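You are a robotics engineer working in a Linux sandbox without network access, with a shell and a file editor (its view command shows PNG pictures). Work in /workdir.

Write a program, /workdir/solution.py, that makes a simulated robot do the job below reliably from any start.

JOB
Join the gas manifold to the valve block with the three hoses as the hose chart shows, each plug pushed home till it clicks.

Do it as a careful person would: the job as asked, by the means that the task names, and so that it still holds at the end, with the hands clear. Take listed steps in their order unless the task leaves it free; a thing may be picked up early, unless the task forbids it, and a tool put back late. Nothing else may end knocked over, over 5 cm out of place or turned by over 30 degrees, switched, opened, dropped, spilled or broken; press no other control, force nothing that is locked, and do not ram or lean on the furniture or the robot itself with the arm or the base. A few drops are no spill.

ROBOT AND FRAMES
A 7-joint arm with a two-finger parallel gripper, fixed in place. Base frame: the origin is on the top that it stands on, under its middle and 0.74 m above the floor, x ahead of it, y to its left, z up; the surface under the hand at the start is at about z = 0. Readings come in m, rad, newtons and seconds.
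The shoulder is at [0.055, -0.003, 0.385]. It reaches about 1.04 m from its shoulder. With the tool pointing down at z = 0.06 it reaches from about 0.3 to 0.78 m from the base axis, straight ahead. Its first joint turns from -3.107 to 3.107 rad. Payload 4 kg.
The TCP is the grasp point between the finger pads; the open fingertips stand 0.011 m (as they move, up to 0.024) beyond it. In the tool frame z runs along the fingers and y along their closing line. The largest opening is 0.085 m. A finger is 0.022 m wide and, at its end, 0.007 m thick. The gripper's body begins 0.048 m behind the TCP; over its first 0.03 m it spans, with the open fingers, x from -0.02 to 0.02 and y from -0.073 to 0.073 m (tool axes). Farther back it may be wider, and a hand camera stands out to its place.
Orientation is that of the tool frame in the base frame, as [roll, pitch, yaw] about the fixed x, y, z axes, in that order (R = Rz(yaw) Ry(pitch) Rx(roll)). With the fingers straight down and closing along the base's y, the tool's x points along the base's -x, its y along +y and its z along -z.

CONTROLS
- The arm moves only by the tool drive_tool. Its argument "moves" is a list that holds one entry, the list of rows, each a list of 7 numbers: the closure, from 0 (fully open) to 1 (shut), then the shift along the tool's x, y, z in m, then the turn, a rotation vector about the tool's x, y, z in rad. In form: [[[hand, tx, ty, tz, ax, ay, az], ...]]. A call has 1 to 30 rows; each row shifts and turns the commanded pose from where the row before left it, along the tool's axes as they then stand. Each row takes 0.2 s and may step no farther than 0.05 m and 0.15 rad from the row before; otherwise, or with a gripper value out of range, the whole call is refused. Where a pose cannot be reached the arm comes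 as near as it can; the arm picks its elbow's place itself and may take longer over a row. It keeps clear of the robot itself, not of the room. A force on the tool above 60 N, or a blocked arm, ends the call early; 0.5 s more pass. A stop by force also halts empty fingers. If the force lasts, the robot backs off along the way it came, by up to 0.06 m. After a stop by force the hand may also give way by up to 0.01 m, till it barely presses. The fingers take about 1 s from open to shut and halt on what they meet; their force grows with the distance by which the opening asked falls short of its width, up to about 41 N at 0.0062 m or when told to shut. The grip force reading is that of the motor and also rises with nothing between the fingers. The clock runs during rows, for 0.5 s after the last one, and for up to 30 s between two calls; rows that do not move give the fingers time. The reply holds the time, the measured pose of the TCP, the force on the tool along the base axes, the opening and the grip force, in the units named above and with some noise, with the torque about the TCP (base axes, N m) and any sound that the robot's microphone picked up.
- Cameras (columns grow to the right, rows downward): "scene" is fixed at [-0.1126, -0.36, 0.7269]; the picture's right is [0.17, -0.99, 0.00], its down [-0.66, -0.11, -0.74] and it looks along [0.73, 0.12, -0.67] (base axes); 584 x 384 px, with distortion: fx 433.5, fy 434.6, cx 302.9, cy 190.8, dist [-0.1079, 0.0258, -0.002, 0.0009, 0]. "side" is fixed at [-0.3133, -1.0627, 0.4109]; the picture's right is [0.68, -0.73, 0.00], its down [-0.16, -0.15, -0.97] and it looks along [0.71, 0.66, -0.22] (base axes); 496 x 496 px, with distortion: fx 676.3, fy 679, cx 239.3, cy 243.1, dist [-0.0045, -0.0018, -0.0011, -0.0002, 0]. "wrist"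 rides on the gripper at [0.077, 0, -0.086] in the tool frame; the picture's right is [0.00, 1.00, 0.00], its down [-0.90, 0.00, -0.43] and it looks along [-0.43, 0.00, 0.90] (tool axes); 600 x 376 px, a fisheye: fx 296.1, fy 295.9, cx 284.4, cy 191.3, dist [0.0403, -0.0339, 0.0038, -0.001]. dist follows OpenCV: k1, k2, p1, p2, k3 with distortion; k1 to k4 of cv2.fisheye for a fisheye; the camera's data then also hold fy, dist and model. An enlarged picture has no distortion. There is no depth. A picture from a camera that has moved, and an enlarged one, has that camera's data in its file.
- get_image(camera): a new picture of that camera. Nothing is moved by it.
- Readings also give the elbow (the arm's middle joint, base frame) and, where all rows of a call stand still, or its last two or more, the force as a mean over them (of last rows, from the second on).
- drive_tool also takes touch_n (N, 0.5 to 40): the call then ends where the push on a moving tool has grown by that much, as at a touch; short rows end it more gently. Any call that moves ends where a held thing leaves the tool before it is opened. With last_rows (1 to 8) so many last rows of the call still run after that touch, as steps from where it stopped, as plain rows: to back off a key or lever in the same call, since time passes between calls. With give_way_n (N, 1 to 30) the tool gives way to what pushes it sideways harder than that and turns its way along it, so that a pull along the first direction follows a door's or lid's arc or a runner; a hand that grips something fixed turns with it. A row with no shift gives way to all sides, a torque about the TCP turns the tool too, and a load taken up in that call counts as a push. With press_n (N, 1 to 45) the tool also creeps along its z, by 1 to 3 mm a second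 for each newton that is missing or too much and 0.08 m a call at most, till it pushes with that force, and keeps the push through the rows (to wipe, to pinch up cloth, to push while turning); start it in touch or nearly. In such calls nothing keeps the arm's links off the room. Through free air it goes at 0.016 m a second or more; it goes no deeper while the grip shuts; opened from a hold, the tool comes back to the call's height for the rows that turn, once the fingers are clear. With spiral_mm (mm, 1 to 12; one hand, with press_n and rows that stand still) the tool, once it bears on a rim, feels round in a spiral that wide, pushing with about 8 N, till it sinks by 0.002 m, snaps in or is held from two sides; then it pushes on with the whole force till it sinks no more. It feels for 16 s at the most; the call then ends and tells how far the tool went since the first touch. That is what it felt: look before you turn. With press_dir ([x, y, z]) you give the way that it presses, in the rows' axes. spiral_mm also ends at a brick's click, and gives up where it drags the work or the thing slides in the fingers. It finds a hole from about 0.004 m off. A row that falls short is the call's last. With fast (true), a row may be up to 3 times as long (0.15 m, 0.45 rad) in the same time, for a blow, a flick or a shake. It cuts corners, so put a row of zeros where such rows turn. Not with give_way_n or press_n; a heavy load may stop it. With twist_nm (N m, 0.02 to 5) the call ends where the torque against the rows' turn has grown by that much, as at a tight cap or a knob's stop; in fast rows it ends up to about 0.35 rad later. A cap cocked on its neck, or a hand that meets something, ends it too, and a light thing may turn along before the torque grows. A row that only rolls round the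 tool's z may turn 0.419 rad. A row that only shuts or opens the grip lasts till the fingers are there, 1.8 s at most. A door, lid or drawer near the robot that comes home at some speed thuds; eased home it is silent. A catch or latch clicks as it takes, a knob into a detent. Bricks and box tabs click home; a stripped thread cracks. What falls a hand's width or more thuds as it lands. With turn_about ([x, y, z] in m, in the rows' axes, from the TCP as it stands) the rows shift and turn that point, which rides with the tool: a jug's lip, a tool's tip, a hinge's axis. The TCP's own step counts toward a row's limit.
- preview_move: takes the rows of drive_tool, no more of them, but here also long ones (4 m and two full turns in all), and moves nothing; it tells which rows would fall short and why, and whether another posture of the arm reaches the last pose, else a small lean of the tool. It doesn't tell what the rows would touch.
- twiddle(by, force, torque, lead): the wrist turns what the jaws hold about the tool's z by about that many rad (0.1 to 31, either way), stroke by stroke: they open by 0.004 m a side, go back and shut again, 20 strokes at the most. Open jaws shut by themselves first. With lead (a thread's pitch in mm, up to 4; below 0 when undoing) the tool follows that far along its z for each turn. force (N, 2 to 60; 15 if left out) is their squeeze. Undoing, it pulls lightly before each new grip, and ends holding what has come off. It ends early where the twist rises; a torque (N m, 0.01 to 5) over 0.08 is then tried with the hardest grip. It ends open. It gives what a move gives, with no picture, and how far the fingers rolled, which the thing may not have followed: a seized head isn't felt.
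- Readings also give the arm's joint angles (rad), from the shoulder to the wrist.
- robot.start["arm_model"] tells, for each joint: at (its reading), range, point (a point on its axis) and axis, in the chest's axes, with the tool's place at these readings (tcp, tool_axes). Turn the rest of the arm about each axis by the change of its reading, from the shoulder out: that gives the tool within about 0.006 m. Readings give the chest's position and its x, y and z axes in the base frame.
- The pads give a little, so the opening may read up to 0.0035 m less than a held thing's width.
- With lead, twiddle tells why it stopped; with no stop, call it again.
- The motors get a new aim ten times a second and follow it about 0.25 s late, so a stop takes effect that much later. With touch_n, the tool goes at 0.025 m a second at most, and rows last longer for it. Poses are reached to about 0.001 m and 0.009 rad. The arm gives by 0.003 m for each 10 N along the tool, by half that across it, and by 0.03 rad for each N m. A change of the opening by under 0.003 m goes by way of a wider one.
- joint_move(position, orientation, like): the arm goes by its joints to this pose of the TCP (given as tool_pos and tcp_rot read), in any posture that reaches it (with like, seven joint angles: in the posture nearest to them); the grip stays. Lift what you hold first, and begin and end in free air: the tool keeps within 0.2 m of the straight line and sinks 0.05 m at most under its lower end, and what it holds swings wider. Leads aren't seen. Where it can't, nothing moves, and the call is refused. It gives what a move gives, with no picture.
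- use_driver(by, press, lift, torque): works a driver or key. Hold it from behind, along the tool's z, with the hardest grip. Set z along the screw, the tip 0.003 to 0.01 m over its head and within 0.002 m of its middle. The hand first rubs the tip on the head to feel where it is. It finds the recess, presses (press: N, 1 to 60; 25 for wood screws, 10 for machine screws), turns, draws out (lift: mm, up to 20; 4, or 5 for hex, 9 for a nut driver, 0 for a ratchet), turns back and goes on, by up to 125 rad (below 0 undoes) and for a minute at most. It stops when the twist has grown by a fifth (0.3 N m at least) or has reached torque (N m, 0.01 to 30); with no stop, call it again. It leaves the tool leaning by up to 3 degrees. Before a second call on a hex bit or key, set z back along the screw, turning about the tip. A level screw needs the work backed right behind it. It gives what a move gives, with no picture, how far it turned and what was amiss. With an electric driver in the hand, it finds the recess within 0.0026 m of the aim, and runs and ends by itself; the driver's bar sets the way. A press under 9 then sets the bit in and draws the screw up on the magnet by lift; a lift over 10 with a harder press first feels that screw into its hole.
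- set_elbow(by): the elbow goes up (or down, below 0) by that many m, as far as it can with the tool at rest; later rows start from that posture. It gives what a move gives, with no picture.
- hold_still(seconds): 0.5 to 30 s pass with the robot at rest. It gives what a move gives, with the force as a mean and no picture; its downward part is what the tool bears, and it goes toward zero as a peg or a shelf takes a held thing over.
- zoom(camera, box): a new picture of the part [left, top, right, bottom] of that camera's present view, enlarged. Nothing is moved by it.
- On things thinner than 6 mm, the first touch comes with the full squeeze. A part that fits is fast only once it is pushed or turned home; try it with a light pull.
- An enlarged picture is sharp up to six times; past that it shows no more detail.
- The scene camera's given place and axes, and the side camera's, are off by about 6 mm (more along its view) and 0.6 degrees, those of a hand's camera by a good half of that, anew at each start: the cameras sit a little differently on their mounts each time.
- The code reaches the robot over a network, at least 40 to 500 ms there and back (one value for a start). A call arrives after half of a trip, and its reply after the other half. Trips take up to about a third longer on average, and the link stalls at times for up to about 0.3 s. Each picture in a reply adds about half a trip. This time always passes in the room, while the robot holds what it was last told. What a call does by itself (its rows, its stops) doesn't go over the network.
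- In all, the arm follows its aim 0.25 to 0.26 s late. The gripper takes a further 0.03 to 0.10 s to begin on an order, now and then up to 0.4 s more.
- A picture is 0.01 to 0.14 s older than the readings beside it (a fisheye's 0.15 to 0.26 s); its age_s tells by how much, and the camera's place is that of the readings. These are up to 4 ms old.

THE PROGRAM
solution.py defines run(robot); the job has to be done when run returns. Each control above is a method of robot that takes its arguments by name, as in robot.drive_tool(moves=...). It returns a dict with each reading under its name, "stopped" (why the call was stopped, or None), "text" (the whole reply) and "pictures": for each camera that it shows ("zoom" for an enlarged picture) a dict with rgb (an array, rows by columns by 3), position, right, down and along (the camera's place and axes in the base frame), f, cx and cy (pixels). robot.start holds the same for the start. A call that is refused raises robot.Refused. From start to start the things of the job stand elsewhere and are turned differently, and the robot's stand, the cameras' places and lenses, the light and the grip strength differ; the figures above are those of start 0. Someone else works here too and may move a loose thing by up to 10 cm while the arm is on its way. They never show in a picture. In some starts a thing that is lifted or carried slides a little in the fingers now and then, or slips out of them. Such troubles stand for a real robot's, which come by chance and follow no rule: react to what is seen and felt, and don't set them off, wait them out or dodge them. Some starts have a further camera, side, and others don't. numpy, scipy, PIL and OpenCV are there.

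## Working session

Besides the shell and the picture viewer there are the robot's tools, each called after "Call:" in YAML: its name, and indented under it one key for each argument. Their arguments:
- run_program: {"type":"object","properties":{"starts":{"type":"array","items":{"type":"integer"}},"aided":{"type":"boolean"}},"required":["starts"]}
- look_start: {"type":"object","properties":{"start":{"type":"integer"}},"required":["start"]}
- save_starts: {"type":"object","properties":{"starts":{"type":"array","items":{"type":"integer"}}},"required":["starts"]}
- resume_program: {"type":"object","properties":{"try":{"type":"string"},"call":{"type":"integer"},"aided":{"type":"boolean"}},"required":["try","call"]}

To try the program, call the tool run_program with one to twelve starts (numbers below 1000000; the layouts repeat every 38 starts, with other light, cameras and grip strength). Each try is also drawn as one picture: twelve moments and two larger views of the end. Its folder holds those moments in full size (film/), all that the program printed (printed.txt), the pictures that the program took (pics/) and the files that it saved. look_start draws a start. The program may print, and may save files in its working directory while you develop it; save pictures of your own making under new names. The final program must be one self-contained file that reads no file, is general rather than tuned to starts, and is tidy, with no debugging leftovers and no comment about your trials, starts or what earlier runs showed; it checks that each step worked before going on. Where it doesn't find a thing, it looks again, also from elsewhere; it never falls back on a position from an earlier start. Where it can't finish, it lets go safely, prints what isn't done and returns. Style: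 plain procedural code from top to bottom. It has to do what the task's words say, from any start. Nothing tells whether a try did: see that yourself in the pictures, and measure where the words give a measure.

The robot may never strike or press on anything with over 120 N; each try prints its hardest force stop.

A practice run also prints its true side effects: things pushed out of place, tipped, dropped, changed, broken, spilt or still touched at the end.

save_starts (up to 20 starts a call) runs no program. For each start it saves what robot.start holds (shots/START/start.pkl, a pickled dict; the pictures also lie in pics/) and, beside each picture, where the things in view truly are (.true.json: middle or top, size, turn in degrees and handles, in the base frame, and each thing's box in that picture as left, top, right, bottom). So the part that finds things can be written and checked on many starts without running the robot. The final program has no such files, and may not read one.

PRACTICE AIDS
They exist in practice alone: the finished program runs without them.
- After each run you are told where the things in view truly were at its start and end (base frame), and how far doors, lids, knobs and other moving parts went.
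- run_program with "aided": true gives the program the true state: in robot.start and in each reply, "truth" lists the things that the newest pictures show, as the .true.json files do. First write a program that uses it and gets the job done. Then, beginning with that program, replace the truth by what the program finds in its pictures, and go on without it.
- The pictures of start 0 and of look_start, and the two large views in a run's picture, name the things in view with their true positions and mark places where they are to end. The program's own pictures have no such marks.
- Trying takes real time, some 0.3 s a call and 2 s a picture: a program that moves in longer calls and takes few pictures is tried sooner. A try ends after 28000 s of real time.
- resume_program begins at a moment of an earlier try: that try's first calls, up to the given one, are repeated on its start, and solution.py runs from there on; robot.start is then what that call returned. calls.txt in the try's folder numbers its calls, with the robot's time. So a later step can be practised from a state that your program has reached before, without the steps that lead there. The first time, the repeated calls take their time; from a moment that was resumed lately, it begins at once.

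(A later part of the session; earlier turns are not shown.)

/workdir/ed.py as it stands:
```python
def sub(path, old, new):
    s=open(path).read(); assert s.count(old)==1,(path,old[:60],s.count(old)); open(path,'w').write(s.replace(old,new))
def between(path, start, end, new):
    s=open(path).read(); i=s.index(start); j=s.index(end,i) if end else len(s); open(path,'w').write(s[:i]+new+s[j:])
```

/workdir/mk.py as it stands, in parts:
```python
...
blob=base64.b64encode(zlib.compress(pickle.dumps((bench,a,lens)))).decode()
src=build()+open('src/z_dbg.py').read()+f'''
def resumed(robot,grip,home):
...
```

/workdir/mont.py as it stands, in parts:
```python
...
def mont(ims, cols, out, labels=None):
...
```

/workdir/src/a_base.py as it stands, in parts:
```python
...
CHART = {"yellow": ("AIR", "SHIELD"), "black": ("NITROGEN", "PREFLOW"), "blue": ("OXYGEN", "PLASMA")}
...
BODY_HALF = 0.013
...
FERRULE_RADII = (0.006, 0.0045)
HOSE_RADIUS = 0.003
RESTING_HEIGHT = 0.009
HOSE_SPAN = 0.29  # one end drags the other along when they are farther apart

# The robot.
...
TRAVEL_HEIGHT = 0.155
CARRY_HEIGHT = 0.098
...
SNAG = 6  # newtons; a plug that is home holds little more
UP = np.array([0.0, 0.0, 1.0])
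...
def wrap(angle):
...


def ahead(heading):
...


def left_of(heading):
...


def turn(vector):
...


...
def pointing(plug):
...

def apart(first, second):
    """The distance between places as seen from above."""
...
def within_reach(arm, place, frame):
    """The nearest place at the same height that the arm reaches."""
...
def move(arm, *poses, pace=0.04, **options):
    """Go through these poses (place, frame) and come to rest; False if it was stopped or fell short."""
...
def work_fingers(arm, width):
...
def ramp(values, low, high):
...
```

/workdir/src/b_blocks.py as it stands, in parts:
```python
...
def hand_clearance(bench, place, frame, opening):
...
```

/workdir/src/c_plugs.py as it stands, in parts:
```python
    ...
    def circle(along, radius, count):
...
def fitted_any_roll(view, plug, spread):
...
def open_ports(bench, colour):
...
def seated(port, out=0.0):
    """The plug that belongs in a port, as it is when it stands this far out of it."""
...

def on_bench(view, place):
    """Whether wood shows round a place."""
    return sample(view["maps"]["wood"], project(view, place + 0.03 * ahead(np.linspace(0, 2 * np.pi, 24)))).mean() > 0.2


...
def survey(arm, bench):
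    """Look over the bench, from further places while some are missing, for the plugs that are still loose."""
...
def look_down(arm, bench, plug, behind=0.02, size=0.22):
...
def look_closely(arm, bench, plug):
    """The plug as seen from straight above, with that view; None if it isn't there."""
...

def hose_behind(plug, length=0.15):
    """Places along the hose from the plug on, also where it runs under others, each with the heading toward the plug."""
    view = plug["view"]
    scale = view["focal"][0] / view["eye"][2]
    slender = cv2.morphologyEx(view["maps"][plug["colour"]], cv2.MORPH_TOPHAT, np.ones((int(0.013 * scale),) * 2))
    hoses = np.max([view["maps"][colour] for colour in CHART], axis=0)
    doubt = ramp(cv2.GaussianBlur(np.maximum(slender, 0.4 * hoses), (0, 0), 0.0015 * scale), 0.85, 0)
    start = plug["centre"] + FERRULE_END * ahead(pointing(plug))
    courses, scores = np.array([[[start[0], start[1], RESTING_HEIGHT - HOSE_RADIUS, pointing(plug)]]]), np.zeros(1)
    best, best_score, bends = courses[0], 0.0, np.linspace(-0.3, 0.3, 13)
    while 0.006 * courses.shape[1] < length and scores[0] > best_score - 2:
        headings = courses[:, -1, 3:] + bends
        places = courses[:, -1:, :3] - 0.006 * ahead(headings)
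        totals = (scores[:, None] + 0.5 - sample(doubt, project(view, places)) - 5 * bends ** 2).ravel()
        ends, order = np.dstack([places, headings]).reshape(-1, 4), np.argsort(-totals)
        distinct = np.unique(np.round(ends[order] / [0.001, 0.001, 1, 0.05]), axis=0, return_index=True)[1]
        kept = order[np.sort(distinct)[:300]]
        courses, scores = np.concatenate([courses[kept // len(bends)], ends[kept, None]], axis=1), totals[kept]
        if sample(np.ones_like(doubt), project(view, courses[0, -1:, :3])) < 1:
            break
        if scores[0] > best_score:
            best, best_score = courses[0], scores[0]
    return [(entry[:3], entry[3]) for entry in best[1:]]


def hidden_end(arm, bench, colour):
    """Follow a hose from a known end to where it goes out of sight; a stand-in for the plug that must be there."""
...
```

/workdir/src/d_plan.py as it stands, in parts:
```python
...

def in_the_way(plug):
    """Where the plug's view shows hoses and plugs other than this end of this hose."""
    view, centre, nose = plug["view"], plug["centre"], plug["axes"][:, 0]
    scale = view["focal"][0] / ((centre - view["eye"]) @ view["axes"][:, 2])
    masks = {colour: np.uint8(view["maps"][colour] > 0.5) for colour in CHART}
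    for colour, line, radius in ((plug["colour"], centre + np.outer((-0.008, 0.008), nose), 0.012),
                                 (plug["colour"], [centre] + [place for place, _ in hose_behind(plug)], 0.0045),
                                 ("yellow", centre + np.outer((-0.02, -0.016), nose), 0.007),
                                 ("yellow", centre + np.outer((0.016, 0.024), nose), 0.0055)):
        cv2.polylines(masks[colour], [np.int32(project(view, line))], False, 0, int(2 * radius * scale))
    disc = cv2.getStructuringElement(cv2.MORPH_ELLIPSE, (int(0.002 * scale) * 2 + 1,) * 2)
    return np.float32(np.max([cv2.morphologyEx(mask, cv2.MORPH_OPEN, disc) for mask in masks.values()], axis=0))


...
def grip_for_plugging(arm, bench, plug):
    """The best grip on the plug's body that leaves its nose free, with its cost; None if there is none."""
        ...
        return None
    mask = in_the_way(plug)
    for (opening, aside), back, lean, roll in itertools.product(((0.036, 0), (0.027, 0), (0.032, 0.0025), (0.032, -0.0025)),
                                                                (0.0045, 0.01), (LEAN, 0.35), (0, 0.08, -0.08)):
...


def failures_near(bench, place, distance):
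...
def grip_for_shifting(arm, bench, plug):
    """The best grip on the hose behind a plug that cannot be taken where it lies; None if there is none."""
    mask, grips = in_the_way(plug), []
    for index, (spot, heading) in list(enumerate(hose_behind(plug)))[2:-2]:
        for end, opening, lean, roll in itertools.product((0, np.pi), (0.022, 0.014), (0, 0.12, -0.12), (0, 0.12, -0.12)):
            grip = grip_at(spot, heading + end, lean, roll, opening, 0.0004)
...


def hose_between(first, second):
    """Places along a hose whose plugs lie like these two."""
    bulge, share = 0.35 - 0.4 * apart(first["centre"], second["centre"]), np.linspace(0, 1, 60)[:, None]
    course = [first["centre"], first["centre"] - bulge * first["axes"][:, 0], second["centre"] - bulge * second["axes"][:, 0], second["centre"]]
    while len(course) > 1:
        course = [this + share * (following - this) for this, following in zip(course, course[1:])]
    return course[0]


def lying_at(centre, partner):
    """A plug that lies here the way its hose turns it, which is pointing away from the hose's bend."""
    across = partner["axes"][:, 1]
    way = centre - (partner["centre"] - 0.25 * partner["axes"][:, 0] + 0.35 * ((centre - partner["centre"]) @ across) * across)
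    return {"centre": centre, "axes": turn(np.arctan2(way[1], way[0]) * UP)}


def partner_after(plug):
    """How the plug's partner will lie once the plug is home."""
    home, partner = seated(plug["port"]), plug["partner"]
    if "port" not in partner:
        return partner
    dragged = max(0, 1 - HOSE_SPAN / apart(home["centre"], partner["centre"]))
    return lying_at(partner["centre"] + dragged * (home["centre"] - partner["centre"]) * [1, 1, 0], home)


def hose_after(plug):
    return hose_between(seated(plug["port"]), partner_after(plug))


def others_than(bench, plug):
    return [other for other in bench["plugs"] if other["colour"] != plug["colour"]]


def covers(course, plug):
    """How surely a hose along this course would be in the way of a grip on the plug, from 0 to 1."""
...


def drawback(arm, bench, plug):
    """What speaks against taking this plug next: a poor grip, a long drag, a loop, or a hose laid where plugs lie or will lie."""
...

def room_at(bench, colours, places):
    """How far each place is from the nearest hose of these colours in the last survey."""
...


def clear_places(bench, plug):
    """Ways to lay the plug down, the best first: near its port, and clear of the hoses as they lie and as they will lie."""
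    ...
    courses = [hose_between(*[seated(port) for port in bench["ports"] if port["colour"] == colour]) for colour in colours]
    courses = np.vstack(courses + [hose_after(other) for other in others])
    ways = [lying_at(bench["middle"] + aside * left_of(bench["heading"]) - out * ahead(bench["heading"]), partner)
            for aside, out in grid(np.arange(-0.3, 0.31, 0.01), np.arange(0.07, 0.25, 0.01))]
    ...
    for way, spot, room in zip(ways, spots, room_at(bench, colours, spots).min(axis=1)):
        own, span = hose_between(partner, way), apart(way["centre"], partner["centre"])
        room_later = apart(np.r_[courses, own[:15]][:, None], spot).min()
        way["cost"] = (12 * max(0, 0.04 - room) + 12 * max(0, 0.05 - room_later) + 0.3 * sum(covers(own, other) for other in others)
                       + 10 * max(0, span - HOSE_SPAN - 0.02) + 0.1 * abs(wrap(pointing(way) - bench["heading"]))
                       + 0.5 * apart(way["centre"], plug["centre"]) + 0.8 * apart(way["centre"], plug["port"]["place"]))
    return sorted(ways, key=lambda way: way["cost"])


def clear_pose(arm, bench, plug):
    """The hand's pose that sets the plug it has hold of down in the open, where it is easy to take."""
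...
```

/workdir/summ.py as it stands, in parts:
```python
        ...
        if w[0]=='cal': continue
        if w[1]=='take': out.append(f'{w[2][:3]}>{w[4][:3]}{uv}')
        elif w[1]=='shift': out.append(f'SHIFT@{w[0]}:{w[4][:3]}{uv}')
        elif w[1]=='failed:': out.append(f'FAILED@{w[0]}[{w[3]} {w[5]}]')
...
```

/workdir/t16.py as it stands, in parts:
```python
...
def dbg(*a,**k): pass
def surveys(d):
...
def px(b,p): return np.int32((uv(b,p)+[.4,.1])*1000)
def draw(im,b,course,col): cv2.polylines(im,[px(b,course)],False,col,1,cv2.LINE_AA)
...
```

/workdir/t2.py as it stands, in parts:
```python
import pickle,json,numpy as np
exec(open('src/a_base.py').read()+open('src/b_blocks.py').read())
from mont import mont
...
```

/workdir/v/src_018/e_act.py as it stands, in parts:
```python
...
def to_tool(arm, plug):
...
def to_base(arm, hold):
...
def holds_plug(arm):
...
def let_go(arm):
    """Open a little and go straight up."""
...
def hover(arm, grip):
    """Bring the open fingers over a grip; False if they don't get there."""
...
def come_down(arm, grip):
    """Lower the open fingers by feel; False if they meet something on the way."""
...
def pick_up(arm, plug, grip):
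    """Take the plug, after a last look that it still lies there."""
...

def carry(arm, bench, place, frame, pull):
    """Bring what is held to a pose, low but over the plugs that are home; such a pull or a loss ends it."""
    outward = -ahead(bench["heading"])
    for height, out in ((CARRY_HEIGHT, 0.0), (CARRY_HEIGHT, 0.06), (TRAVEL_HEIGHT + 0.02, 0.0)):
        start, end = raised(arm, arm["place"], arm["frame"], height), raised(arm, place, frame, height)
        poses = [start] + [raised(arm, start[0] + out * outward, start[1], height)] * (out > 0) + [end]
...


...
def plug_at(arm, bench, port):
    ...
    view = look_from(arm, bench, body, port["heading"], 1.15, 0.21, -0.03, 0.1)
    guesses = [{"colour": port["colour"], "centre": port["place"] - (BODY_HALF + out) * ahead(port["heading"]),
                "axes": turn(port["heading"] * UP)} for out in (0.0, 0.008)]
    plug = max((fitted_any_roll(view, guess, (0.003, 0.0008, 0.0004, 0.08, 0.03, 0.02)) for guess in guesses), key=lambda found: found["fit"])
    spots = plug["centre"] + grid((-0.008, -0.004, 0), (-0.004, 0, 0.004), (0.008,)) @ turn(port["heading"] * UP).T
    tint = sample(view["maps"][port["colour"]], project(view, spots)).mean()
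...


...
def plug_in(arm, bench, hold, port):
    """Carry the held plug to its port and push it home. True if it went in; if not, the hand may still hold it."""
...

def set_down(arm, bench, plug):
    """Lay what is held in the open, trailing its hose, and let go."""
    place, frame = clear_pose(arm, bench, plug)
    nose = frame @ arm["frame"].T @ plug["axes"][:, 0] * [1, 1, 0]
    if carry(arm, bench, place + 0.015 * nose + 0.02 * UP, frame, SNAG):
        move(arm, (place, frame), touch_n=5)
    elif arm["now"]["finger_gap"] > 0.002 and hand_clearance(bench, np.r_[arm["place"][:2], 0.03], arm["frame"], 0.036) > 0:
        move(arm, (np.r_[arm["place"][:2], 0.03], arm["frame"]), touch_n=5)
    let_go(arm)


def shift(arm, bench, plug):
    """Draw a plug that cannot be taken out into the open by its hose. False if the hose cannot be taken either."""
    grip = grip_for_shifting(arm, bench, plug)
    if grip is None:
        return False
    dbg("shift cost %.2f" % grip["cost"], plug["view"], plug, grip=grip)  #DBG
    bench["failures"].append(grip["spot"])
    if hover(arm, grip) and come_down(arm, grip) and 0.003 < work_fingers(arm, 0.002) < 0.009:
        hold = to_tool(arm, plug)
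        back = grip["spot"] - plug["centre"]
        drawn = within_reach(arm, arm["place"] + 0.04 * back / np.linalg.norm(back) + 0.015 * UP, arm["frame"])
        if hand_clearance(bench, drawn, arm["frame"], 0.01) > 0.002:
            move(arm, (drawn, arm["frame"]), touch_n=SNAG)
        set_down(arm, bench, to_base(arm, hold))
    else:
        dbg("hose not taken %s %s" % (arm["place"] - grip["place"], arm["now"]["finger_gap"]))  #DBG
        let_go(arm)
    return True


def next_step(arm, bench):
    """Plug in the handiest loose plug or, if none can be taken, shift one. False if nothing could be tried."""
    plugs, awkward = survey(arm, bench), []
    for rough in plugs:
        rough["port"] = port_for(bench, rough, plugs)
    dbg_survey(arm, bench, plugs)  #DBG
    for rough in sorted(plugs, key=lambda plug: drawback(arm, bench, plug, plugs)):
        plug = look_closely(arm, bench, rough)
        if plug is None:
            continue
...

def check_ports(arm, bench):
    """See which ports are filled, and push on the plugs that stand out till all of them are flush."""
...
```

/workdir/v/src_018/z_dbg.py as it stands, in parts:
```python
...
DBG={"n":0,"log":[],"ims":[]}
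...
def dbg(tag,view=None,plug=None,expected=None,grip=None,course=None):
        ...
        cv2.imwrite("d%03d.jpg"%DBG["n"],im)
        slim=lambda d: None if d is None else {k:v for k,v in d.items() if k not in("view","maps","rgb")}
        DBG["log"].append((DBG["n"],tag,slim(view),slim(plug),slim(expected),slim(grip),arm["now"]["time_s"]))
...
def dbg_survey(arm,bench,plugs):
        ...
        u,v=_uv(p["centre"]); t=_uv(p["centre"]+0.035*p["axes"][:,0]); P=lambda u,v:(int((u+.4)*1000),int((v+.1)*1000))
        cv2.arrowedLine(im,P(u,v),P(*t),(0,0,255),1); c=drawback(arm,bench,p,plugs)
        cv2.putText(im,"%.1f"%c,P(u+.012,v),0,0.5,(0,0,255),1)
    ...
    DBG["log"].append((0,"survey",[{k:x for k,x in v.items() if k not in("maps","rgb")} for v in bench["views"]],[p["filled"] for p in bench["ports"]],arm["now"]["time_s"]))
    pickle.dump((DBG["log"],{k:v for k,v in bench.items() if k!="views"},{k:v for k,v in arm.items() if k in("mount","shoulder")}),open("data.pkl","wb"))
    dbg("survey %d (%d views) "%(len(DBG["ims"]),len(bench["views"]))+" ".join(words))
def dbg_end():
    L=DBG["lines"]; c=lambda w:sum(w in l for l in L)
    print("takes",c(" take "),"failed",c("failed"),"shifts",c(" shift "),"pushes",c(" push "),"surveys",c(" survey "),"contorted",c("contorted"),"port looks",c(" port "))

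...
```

View /workdir/v/m.png

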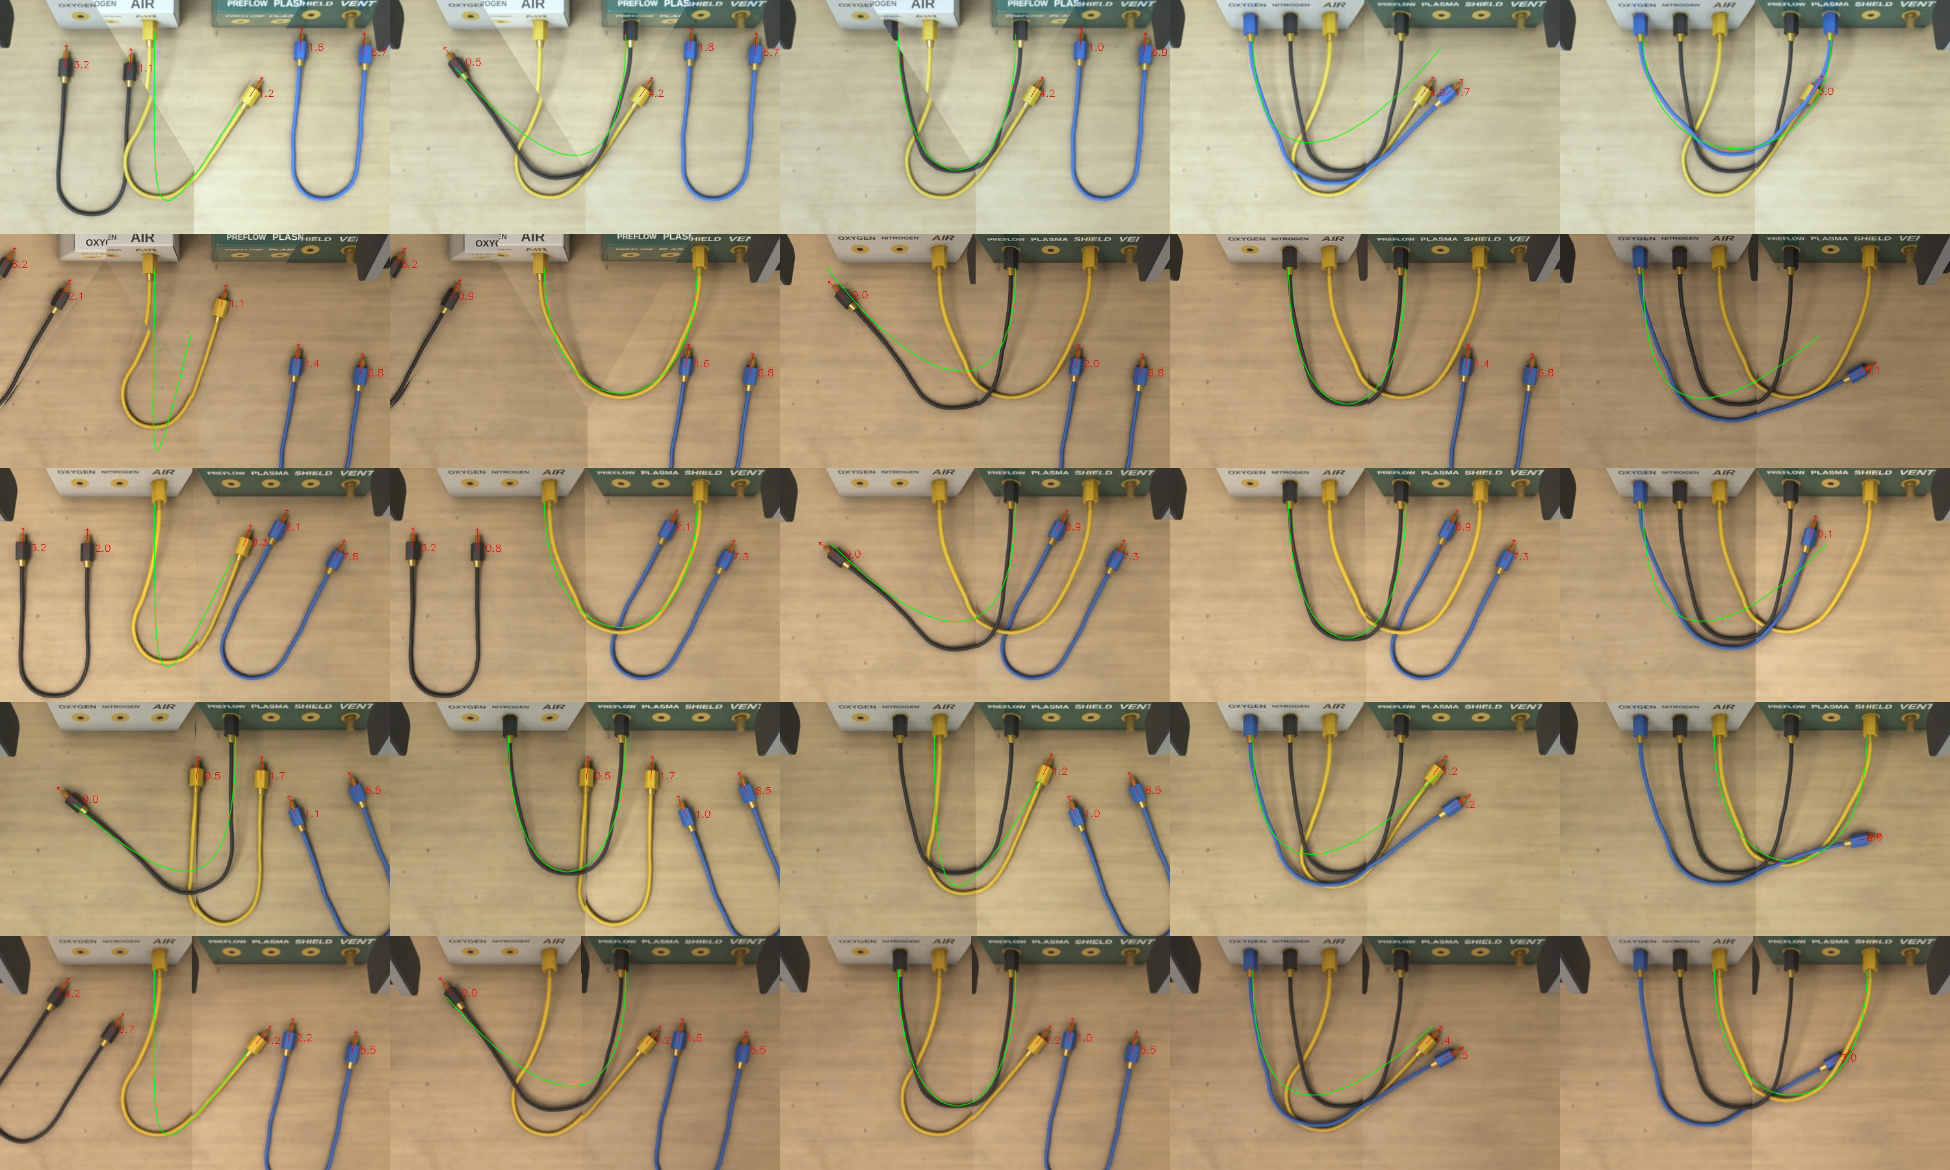

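```bash
cd /workdir && python3 - <<'E'
from ed import *
sub('src/a_base.py','''HOSE_SPAN = 0.29  # one end drags the other along when they are farther apart
''','')
sub('src/a_base.py','''HOSE_RADIUS = 0.003
''','''HOSE_RADIUS = 0.003
HOSE_LENGTH = 0.52
''')
between('src/d_plan.py','def hose_between(','def others_than(','''def hose_between(first, second):
    """Places along a hose whose plugs lie like these two."""
    bulge, share = 0.25, np.linspace(0, 1, 60)[:, None]
    for _ in range(4):
        course = [first["centre"], first["centre"] - bulge * first["axes"][:, 0], second["centre"] - bulge * second["axes"][:, 0], second["centre"]]
        while len(course) > 1:
            course = [this + share * (following - this) for this, following in zip(course, course[1:])]
        bulge += HOSE_LENGTH - apart(course[0][1:], course[0][:-1]).sum()
    return course[0]


def lying_at(centre, partner):
    """How a plug that is left here comes to lie: pointing away from its hose's bend, and dragged toward it if too far off."""
    forward, across = ahead(pointing(partner)), left_of(pointing(partner))
    bend = partner["centre"] - 0.24 * forward + np.clip(0.35 * (centre - partner["centre"]) @ across, -0.1, 0.1) * across
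    heading = np.arctan2(centre[1] - bend[1], centre[0] - bend[0])
    return {"centre": centre - max(0, apart(centre, bend) - 0.23) * ahead(heading), "axes": turn(heading * UP)}


def partner_after(plug):
    """How the plug's partner will lie once the plug is home."""
    partner = plug["partner"]
    return lying_at(partner["centre"], seated(plug["port"])) if "port" in partner else partner


def hose_after(plug):
    return hose_between(seated(plug["port"]), partner_after(plug))


''')
sub('src/d_plan.py','''        own, span = hose_between(partner, way), apart(way["centre"], partner["centre"])
''','''        own = hose_between(partner, way)
''')
sub('src/d_plan.py','''                       + 10 * max(0, span - HOSE_SPAN - 0.02) + 0.1 * abs(wrap(pointing(way) - bench["heading"]))
                       + 0.5 * apart(way["centre"], plug["centre"]) + 0.8 * apart(way["centre"], plug["port"]["place"]))
''','''                       + 0.1 * abs(wrap(pointing(way) - bench["heading"]))
                       + 0.5 * apart(way["centre"], plug["centre"]) + 0.8 * apart(way["centre"], plug["port"]["place"]))
''')

sub('src/e_act.py','''def carry(arm, bench, place, frame, pull):
    """Bring what is held to a pose, low but over the plugs that are home; such a pull or a loss ends it."""
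    outward = -ahead(bench["heading"])
    for height, out in ((CARRY_HEIGHT, 0.0), (CARRY_HEIGHT, 0.06), (TRAVEL_HEIGHT + 0.02, 0.0)):
''','''def carry(arm, bench, place, frame, pull, lowest=CARRY_HEIGHT):
    """Bring what is held to a pose, low but over the plugs that are home; such a pull or a loss ends it."""
    outward = -ahead(bench["heading"])
    for height, out in ((lowest, 0.0), (lowest, 0.06), (max(lowest, TRAVEL_HEIGHT + 0.02), 0.0)):
''')
sub('src/e_act.py','''    guesses = [{"colour": port["colour"], "centre": port["place"] - (BODY_HALF + out) * ahead(port["heading"]),
                "axes": turn(port["heading"] * UP)} for out in (0.0, 0.008)]
    plug = max((fitted_any_roll(view, guess, (0.003, 0.0008, 0.0004, 0.08, 0.03, 0.02)) for guess in guesses), key=lambda found: found["fit"])
''','''    plug = max((fitted_any_roll(view, seated(port, out), (0.003, 0.0008, 0.0004, 0.08, 0.03, 0.02)) for out in (0.0, 0.008)),
               key=lambda found: found["fit"])
''')
between('src/e_act.py','def set_down(','def check_ports(','''def set_down(arm, bench, plug):
    """Lay what is held in the open and let go. A plug that dangles from the fingers is carried higher and lands first."""
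    place, frame = clear_pose(arm, bench, plug)
    nose = frame @ arm["frame"].T @ ahead(pointing(plug))
    dangling = max(0, apart(plug["centre"], arm["place"]) - 0.05)
    if carry(arm, bench, place + (0.015 + dangling) * nose + (0.02 + dangling) * UP, frame, SNAG, CARRY_HEIGHT + dangling):
        move(arm, (place, frame), touch_n=5)
    elif arm["now"]["finger_gap"] > 0.002 and hand_clearance(bench, np.r_[arm["place"][:2], 0.03], arm["frame"], 0.036) > 0:
        move(arm, (np.r_[arm["place"][:2], 0.03], arm["frame"]), touch_n=5)
    let_go(arm)


def shift(arm, bench, plug):
    """Draw a plug that cannot be taken out into the open by its hose. False if the hose cannot be taken either."""
    plug = dict(plug, view=look_down(arm, bench, plug, behind=0.08, size=0.32))
    grip = grip_for_shifting(arm, bench, plug)
    if grip is None:
        return False
    dbg("shift cost %.2f over %.3f" % (grip["cost"], grip["overhang"]), plug["view"], plug, grip=grip, course=hose_behind(plug, 0.24))  #DBG
    bench["failures"].append(grip["spot"])
    if hover(arm, grip) and come_down(arm, grip) and 0.003 < work_fingers(arm, 0.002) < 0.009:
        forward = ahead(grip["heading"])
        hold = to_tool(arm, dict(plug, centre=grip["spot"] + grip["overhang"] * forward, axes=turn(grip["heading"] * UP)))
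        drawn = within_reach(arm, arm["place"] + np.clip(grip["overhang"] - 0.02, 0.04, 0.1) * (0.4 * UP - forward), arm["frame"])
        if hand_clearance(bench, drawn, arm["frame"], 0.01) > 0.002:
            move(arm, (drawn, arm["frame"]), touch_n=SNAG)
        set_down(arm, bench, to_base(arm, hold))
    else:
        dbg("hose not taken %s %s" % (arm["place"] - grip["place"], arm["now"]["finger_gap"]))  #DBG
        let_go(arm)
    return True


def examine(arm, bench, rough):
    """The plug as seen from near by and the grip to take it with; either may be None."""
    plug = look_closely(arm, bench, rough)
    if plug is None or plug["fit"] < 0.4 or failures_near(bench, plug["centre"], 0.012) > 1:
        return plug, None
    return plug, grip_for_plugging(arm, bench, plug)


def clear_away(arm, bench, rough):
    """Lay a plug where no other hose will come to lie. False if that could not be tried."""
    bench["cleared"].append(rough["colour"])
    plug, grip = examine(arm, bench, rough)
    if grip is None:
        return plug is not None and shift(arm, bench, plug)
    dbg("park cost %.2f" % grip["cost"], plug["view"], plug, grip=grip)  #DBG
    hold = pick_up(arm, plug, grip)
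    if hold is None:
        let_go(arm)
    else:
        set_down(arm, bench, to_base(arm, hold))
    return True


def connect(arm, bench, plug, grip):
    """Take a plug and push it into its port; if that fails, lay it down again."""
    port = plug["port"]
    dbg("take %s to %s cost %.2f open %.3f" % (plug["colour"], port["name"], grip["cost"], grip["opening"]), plug["view"], plug, grip=grip)  #DBG
    hold = pick_up(arm, plug, grip)
    port["filled"] = hold is not None and plug_in(arm, bench, hold, port)
    if not port["filled"]:
        dbg("failed: hold %s gap %s stopped %s" % (hold is not None, arm["now"]["finger_gap"], arm["now"]["stopped"]))  #DBG
        bench["failures"].append(plug["centre"])
        if hold is not None and holds_plug(arm):
            set_down(arm, bench, to_base(arm, hold))
        else:
            let_go(arm)


def next_step(arm, bench):
    """Plug in the handiest loose plug, first clearing away what its hose would cover; or else shift a plug
    that cannot be taken. False if nothing could be tried."""
    survey(arm, bench)
    dbg_survey(arm, bench, bench["plugs"])  #DBG
    awkward = []
    for rough in sorted(bench["plugs"], key=lambda plug: drawback(arm, bench, plug)):
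        plug, grip = examine(arm, bench, rough)
        if grip is None:
            awkward += [plug] if plug else []
            continue
        in_danger = [other for other in others_than(bench, plug) if covers(hose_after(plug), other) > 0.5]
        if not any(clear_away(arm, bench, other) for other in in_danger if bench["cleared"].count(other["colour"]) < 2):
            connect(arm, bench, plug, grip)
        return True
    if any(shift(arm, bench, plug) for plug in sorted(awkward, key=lambda plug: failures_near(bench, plug["centre"], 0.1))):
        return True
    stand_ins = (hidden_end(arm, bench, colour) for colour in CHART if open_ports(bench, colour))
    return any(shift(arm, bench, stand_in) for stand_in in stand_ins if stand_in)


''')
sub('src/z_dbg.py','c=drawback(arm,bench,p,plugs)','c=drawback(arm,bench,p)')
sub('src/z_dbg.py','if k!="views"}','if k not in("views","plugs")}')
sub('src/z_dbg.py','if k not in("view","maps","rgb")}','if k not in("view","maps","rgb","partner")}')
sub('src/z_dbg.py','"shifts",c(" shift ")','"parks",c(" park "),"shifts",c(" shift ")')
sub('src/d_plan.py','''def in_the_way(plug):
''','''def in_the_way(plug, course):
''')
sub('src/d_plan.py','for place, _ in hose_behind(plug)]','for place, _ in course]')
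sub('src/d_plan.py','''    mask = in_the_way(plug)
''','''    mask = in_the_way(plug, hose_behind(plug, 0.06))
''')
sub('src/d_plan.py','''    mask, grips = in_the_way(plug), []
    for index, (spot, heading) in list(enumerate(hose_behind(plug)))[2:-2]:
''','''    course = hose_behind(plug, 0.24)
    mask, grips = in_the_way(plug, course), []
    for index, (spot, heading) in list(enumerate(course))[2:-2]:
''')
sub('src/c_plugs.py','def hose_behind(plug, length=0.15):','def hose_behind(plug, length):')
sub('summ.py',"        elif w[1]=='shift'","        elif w[1]=='park': out.append(f'PARK@{w[0]}:{w[4][:3]}{uv}')\n        elif w[1]=='clear': out.append(f'to{uv}c{w[3]}')\n        elif w[1]=='shift'")
sub('summ.py',"{w[4][:3]}{uv}')\n        elif w[1]=='failed:'","{w[6][:3]}{uv}o{w[5]}')\n        elif w[1]=='failed:'")
E
cat > t17.py <<'E'
from t16 import *
import dev,time
ims=[];labs=[]
for d in sys.argv[1:]:
    d,ks=d.split(':'); d='runs/'+d
    for k,b,a in surveys(d):
        if str(k) not in ks: continue
        im=cv2.imread(d+'/s%02d.jpg'%k); arm=dict(a)
        cs=[(drawback(arm,b,p),p) for p in b['plugs']]; cs.sort(key=lambda e:e[0])
        if not cs: continue
        p=cs[0][1]; draw(im,b,hose_after(p),(0,255,0))
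        danger=[o for o in others_than(b,p) if covers(hose_after(p),o)>0.5]
        if cs[0][0]>4: danger=[p]
        txt=''
        for o in danger[:1]:
            t=time.time(); w=clear_places(b,o)[0]; t=time.time()-t
            draw(im,b,hose_between(o['partner'],w),(255,0,255)); cv2.circle(im,tuple(px(b,w['centre']).tolist()),10,(255,0,255),2); txt=' park %s c%.2f t%.1f'%(o['colour'],w['cost'],t)
        print(d[5:],k,' '.join('%s %.1f'%(p['port']['name'][:3],c) for c,p in cs),txt)
        ims.append(cv2.resize(im[60:420,60:740],None,fx=.58,fy=.58)); labs.append(d[9:]+' %d'%k)
mont(ims,5,'v/m.png',labs)
E
time python3 t17.py 018_start5:12345 018_start16:12356 018_start9:12345 018_start11:12345 018_start15:12345 018_start3:12345
```

```text
018_start5 1 AIR 1.2 SHI 1.6 PRE 1.7 OXY 2.6 NIT 3.6 PLA 8.5  park black c0.36 t0.3
018_start5 2 PRE 1.7 OXY 2.5 NIT 3.8 SHI 3.9 PLA 9.3  park yellow c0.39 t0.3
018_start5 3 NIT 1.0 OXY 2.5 SHI 7.5 PLA 9.3  park yellow c0.22 t0.3
018_start5 4 OXY 1.5 SHI 7.5 PLA 9.4  park yellow c0.22 t0.3
018_start5 5 PLA 1.5 SHI 4.7  park yellow c0.22 t0.3
018_start16 1 AIR 0.6 PRE 1.7 SHI 4.0 OXY 4.4 NIT 5.2 PLA 6.2 
018_start16 2 PRE 1.5 SHI 3.5 OXY 4.4 NIT 5.2 PLA 6.4  park yellow c0.24 t0.3
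018_start16 3 NIT 0.4 OXY 2.0 SHI 3.5 PLA 6.4 
018_start16 5 SHI 1.2 PLA 1.3  park blue c0.39 t0.2
018_start16 6 PLA 4.0 
018_start9 1 PRE 1.4 OXY 1.6 SHI 3.7 AIR 4.6 NIT 5.5 PLA 9.4  park yellow c0.42 t0.3
018_start9 2 PRE 0.7 OXY 1.6 AIR 3.7 NIT 5.5 PLA 9.4 
018_start9 3 NIT 1.0 OXY 1.8 AIR 3.5 PLA 9.4  park yellow c0.35 t0.3
018_start9 4 NIT 0.0 OXY 5.8 PLA 9.4 
018_start9 5 OXY 5.0 PLA 9.4  park blue c0.42 t0.3
018_start11 1 PRE 1.7 SHI 1.9 OXY 3.4 NIT 3.8 AIR 6.0 PLA 9.3  park yellow c0.53 t0.3
018_start11 2 PRE 0.7 AIR 3.0 NIT 3.7 OXY 6.9 PLA 9.3 
018_start11 3 PRE 0.7 NIT 3.5 OXY 5.9 PLA 9.3 
018_start11 4 NIT 0.0 OXY 5.9 PLA 9.3 
018_start11 5 OXY 4.9 PLA 9.3  park blue c0.46 t0.2
018_start15 1 SHI 1.4 NIT 1.8 PRE 2.0 AIR 2.5 PLA 5.7 OXY 5.9  park blue c0.22 t0.3
018_start15 2 SHI 1.5 AIR 1.7 NIT 1.9 PLA 5.7 OXY 5.9  park blue c0.22 t0.3
018_start15 3 SHI 1.5 AIR 1.8 OXY 4.9 PLA 5.7  park blue c0.23 t0.3
018_start15 4 SHI 2.0 OXY 4.9 PLA 5.7  park blue c0.20 t0.3
018_start15 5 OXY 5.0 PLA 8.3  park blue c0.41 t0.2
018_start3 1 AIR 0.4 SHI 1.0 PRE 1.5 NIT 5.2 PLA 8.2 OXY 8.6 
018_start3 2 SHI 1.2 PRE 1.3 NIT 5.2 PLA 8.2 OXY 8.6 
018_start3 3 PRE 0.7 NIT 5.2 PLA 8.2 OXY 8.6 
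018_start3 4 NIT 0.0 OXY 6.1 PLA 8.2 
018_start3 5 OXY 5.1 PLA 8.2  park blue c0.58 t0.3
real	0m26.894s
user	0m26.836s
sys	0m0.411s
```

View /workdir/v/m.png

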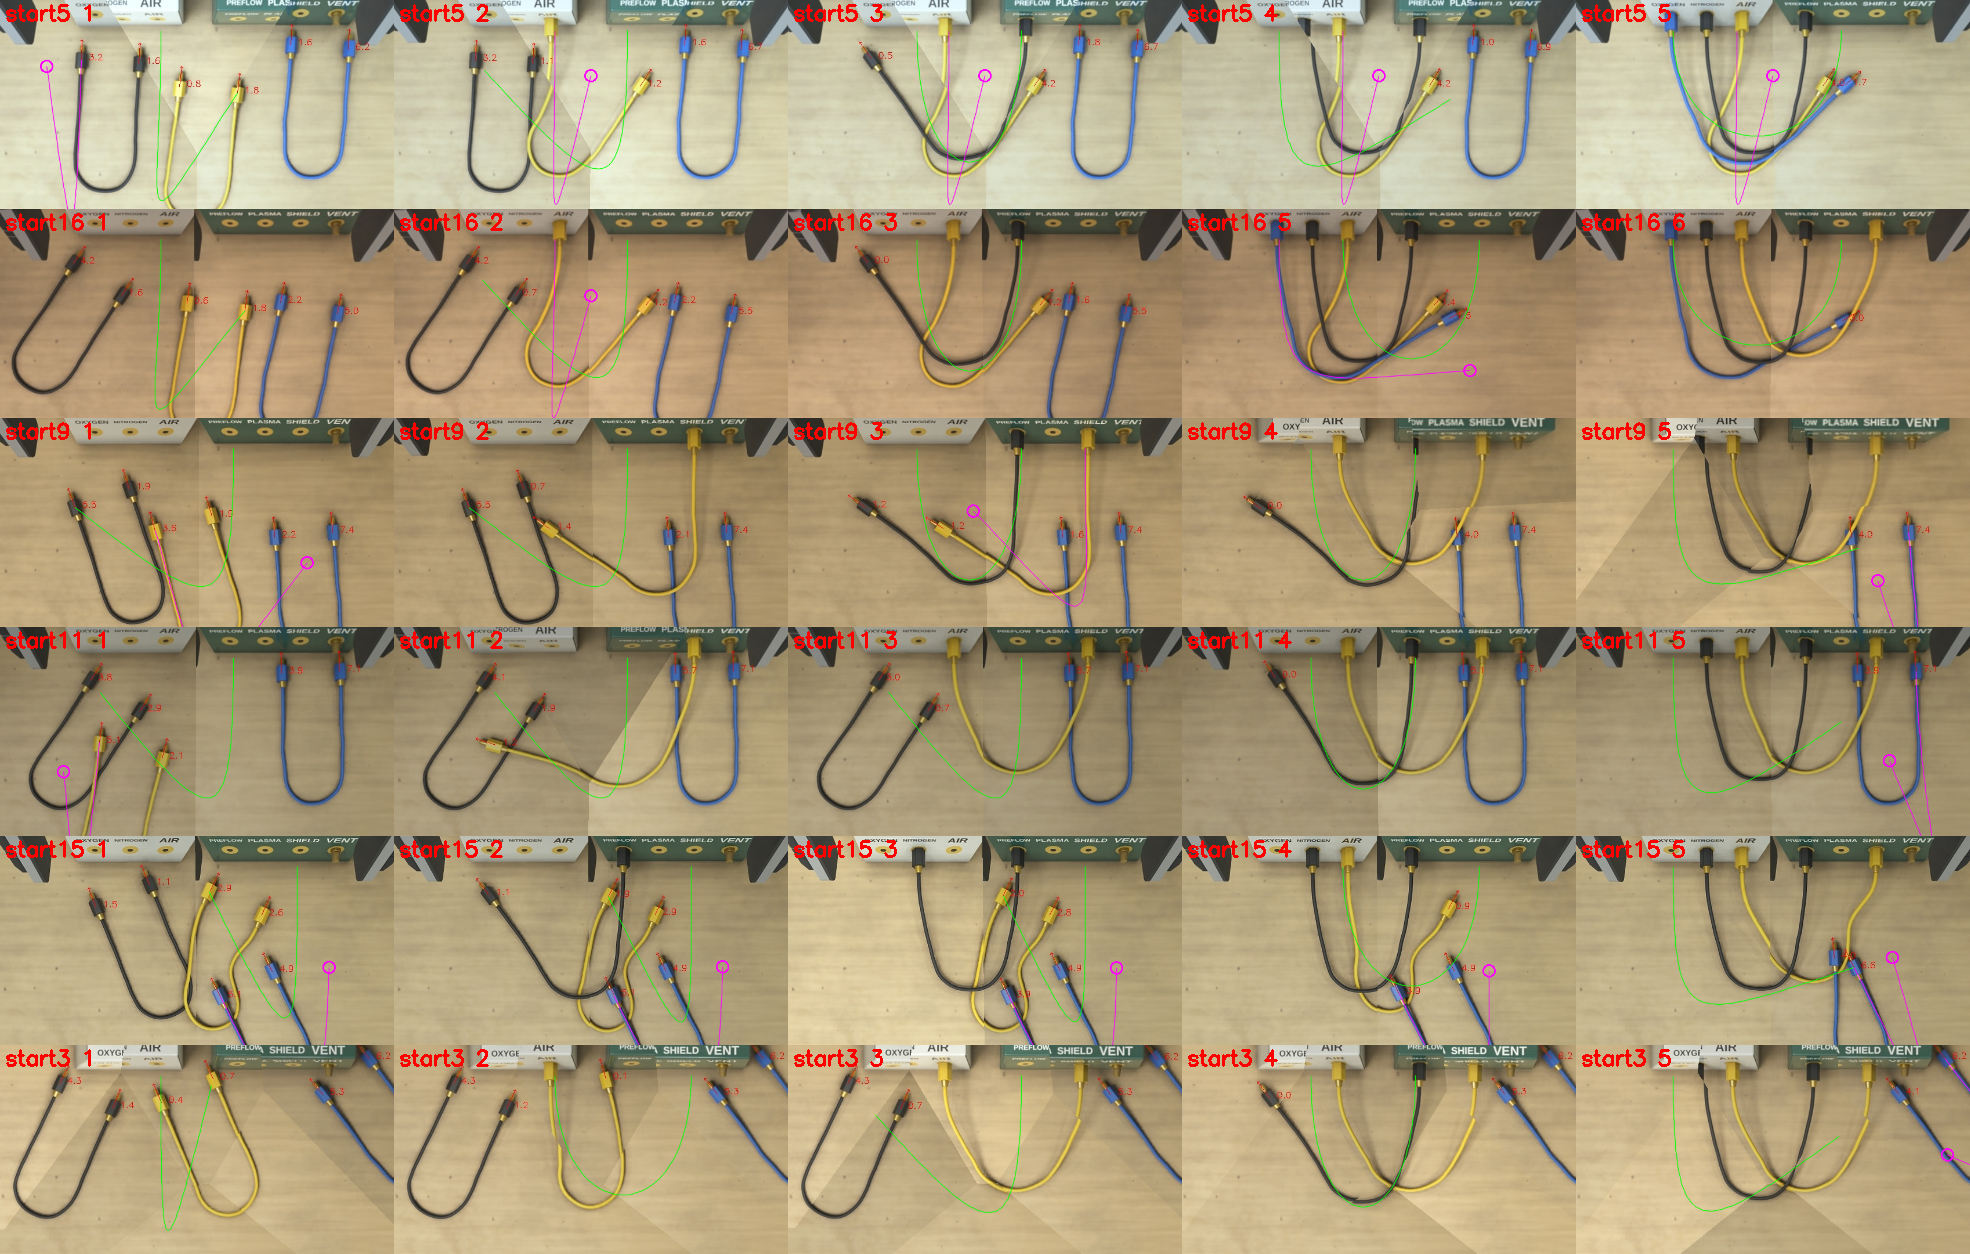

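```bash
cd /workdir && python3 - <<'E'
from ed import *
between('src/d_plan.py','def lying_at(','def hose_after(','''def lying_at(centre, partner):
    """How a plug that is left here comes to lie: pointing away from its hose's bend, and dragged toward it by a fixed partner."""
    forward, across = ahead(pointing(partner)), left_of(pointing(partner))
    bend = partner["centre"] - 0.24 * forward + np.clip(0.35 * (centre - partner["centre"]) @ across, -0.1, 0.1) * across
    heading = np.arctan2(centre[1] - bend[1], centre[0] - bend[0])
    dragged = 0 if is_loose(partner) else max(0, apart(centre, bend) - 0.23)
    return {"centre": centre - dragged * ahead(heading), "axes": turn(heading * UP)}


def partner_after(plug):
    """How the plug's partner will lie once the plug is home."""
    partner = plug["partner"]
    return lying_at(partner["centre"], seated(plug["port"])) if is_loose(partner) else partner


''')
sub('src/c_plugs.py','''def on_bench(view, place):''','''def is_loose(plug):
    return "port" in plug


def on_bench(view, place):''')
between('src/d_plan.py','def covers(','def room_at(','''def threat(plug, other):
    """How surely plugging in one plug will lay its hose, or drag its partner, over another plug; from 0 to 1."""
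    near = apart(hose_after(plug), other["centre"]).min()
    if drags(plug):
        near = min(near, apart(partner_after(plug)["centre"], other["centre"]) / 2)
    return ramp(near, 0.04, 0.02)


def drags(plug):
    return apart(partner_after(plug)["centre"], plug["partner"]["centre"]) > 0.04


def looping(bench, plug, place):
    """How surely the hose crosses itself if the plug is brought to this place; from 0 to 1."""
    side = np.sign((plug["port"]["place"] - bench["middle"]) @ left_of(bench["heading"]))
    return ramp(side * (place - plug["partner"]["centre"]) @ left_of(bench["heading"]), 0.05, 0.01)


def drawback(arm, bench, plug):
    """What speaks against taking this plug next: a poor grip, a long way, a loop, or a hose laid where plugs lie or will lie."""
    grip, port = grip_for_plugging(arm, bench, plug), plug["port"]["place"]
    cost = (grip["cost"] if grip else 4.0) + failures_near(bench, plug["centre"], 0.012)
    if is_loose(plug["partner"]):
        cost += 0.3 + 2 * apart(port, plug["centre"]) + 4.5 * looping(bench, plug, port)
    for other in others_than(bench, plug):
        cost += threat(plug, other) + (2.5 * threat(plug, partner_after(other)) if drags(other) else 0)
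    return cost


''')
between('src/d_plan.py','''        own = hose_between(partner, way)''','''    return sorted(ways''','''        own = hose_between(partner, way)
        room_later = apart(courses[:, None], spot).min()
        crowded = sum(apart(own, other["centre"]).min() < 0.03 for other in others)
        way["cost"] = (12 * max(0, 0.04 - room) + 12 * max(0, 0.045 - room_later) + 0.3 * crowded + looping(bench, plug, way["centre"])
                       + 0.4 * max(0, abs(wrap(pointing(way) - bench["heading"])) - 0.6)
                       + 0.5 * apart(way["centre"], plug["centre"]) + 0.8 * apart(way["centre"], plug["port"]["place"]))
''')
sub('src/d_plan.py','''courses + [hose_after(other) for other in others])''','''courses + [hose_after(other) for other in others]
                        + [partner["centre"] - np.outer(np.linspace(-0.02, 0.12, 15), partner["axes"][:, 0])])''')
sub('src/e_act.py','covers(hose_after(plug), other) > 0.5','threat(plug, other) > 0.5')
sub('t17.py','covers(hose_after(p),o)','threat(p,o)')
E
time python3 t17.py 018_start5:12345 018_start16:12356 018_start9:12345 018_start11:12345 018_start15:12345 018_start3:12345
```

```text
018_start5 1 AIR 0.7 SHI 1.6 PRE 1.7 OXY 2.2 NIT 4.1 PLA 9.1 
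018_start5 2 PRE 1.5 SHI 2.4 OXY 2.5 NIT 4.3 PLA 9.5  park yellow c0.19 t0.3
018_start5 3 NIT 0.5 OXY 2.6 SHI 6.4 PLA 9.5  park yellow c0.20 t0.3
018_start5 4 OXY 1.9 SHI 6.4 PLA 9.6  park yellow c0.20 t0.3
018_start5 5 PLA 1.5 SHI 4.2  park yellow c0.20 t0.3
018_start16 1 AIR 0.6 OXY 1.1 PRE 1.6 SHI 2.2 NIT 5.0 PLA 5.5 
018_start16 2 PRE 1.0 OXY 1.2 SHI 3.5 NIT 5.0 PLA 6.1 
018_start16 3 NIT 0.0 OXY 1.7 SHI 3.5 PLA 6.1 
018_start16 5 SHI 1.0 PLA 1.3  park blue c0.36 t0.3
018_start16 6 PLA 4.0 
018_start9 1 PRE 0.9 OXY 1.1 SHI 2.4 AIR 4.6 NIT 5.1 PLA 9.2 
018_start9 2 PRE 0.7 OXY 1.1 AIR 3.7 NIT 5.1 PLA 9.2 
018_start9 3 NIT 0.6 OXY 1.3 AIR 3.5 PLA 9.2  park yellow c0.12 t0.3
018_start9 4 NIT 0.0 OXY 5.3 PLA 9.2 
018_start9 5 OXY 5.0 PLA 9.2  park blue c0.33 t0.3
018_start11 1 SHI 1.6 PRE 1.7 OXY 2.9 NIT 4.0 AIR 5.5 PLA 9.1  park blue c0.28 t0.3
018_start11 2 PRE 0.7 AIR 1.2 NIT 4.0 OXY 6.9 PLA 9.1 
018_start11 3 PRE 0.7 NIT 4.0 OXY 5.9 PLA 9.1 
018_start11 4 NIT 0.0 OXY 5.9 PLA 9.1 
018_start11 5 OXY 4.9 PLA 9.1  park blue c0.39 t0.3
018_start15 1 SHI 0.9 PRE 1.6 NIT 2.2 AIR 2.2 PLA 5.7 OXY 5.9 
018_start15 2 NIT 0.9 SHI 1.0 AIR 1.5 PLA 5.7 OXY 5.9 
018_start15 3 SHI 1.0 AIR 1.5 OXY 4.9 PLA 5.7 
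018_start15 4 SHI 2.0 OXY 4.9 PLA 5.7  park blue c0.18 t0.3
018_start15 5 OXY 5.0 PLA 8.9  park blue c0.28 t0.3
018_start3 1 AIR 0.4 SHI 0.7 PRE 1.0 NIT 5.0 OXY 8.3 PLA 9.2 
018_start3 2 SHI 0.1 PRE 0.8 NIT 5.0 OXY 8.3 PLA 9.2 
018_start3 3 PRE 0.7 NIT 5.0 OXY 8.3 PLA 9.2 
018_start3 4 NIT 0.0 OXY 6.1 PLA 9.2 
018_start3 5 OXY 5.1 PLA 9.2  park blue c0.67 t0.3
real	0m26.303s
user	0m26.273s
sys	0m0.330s
```

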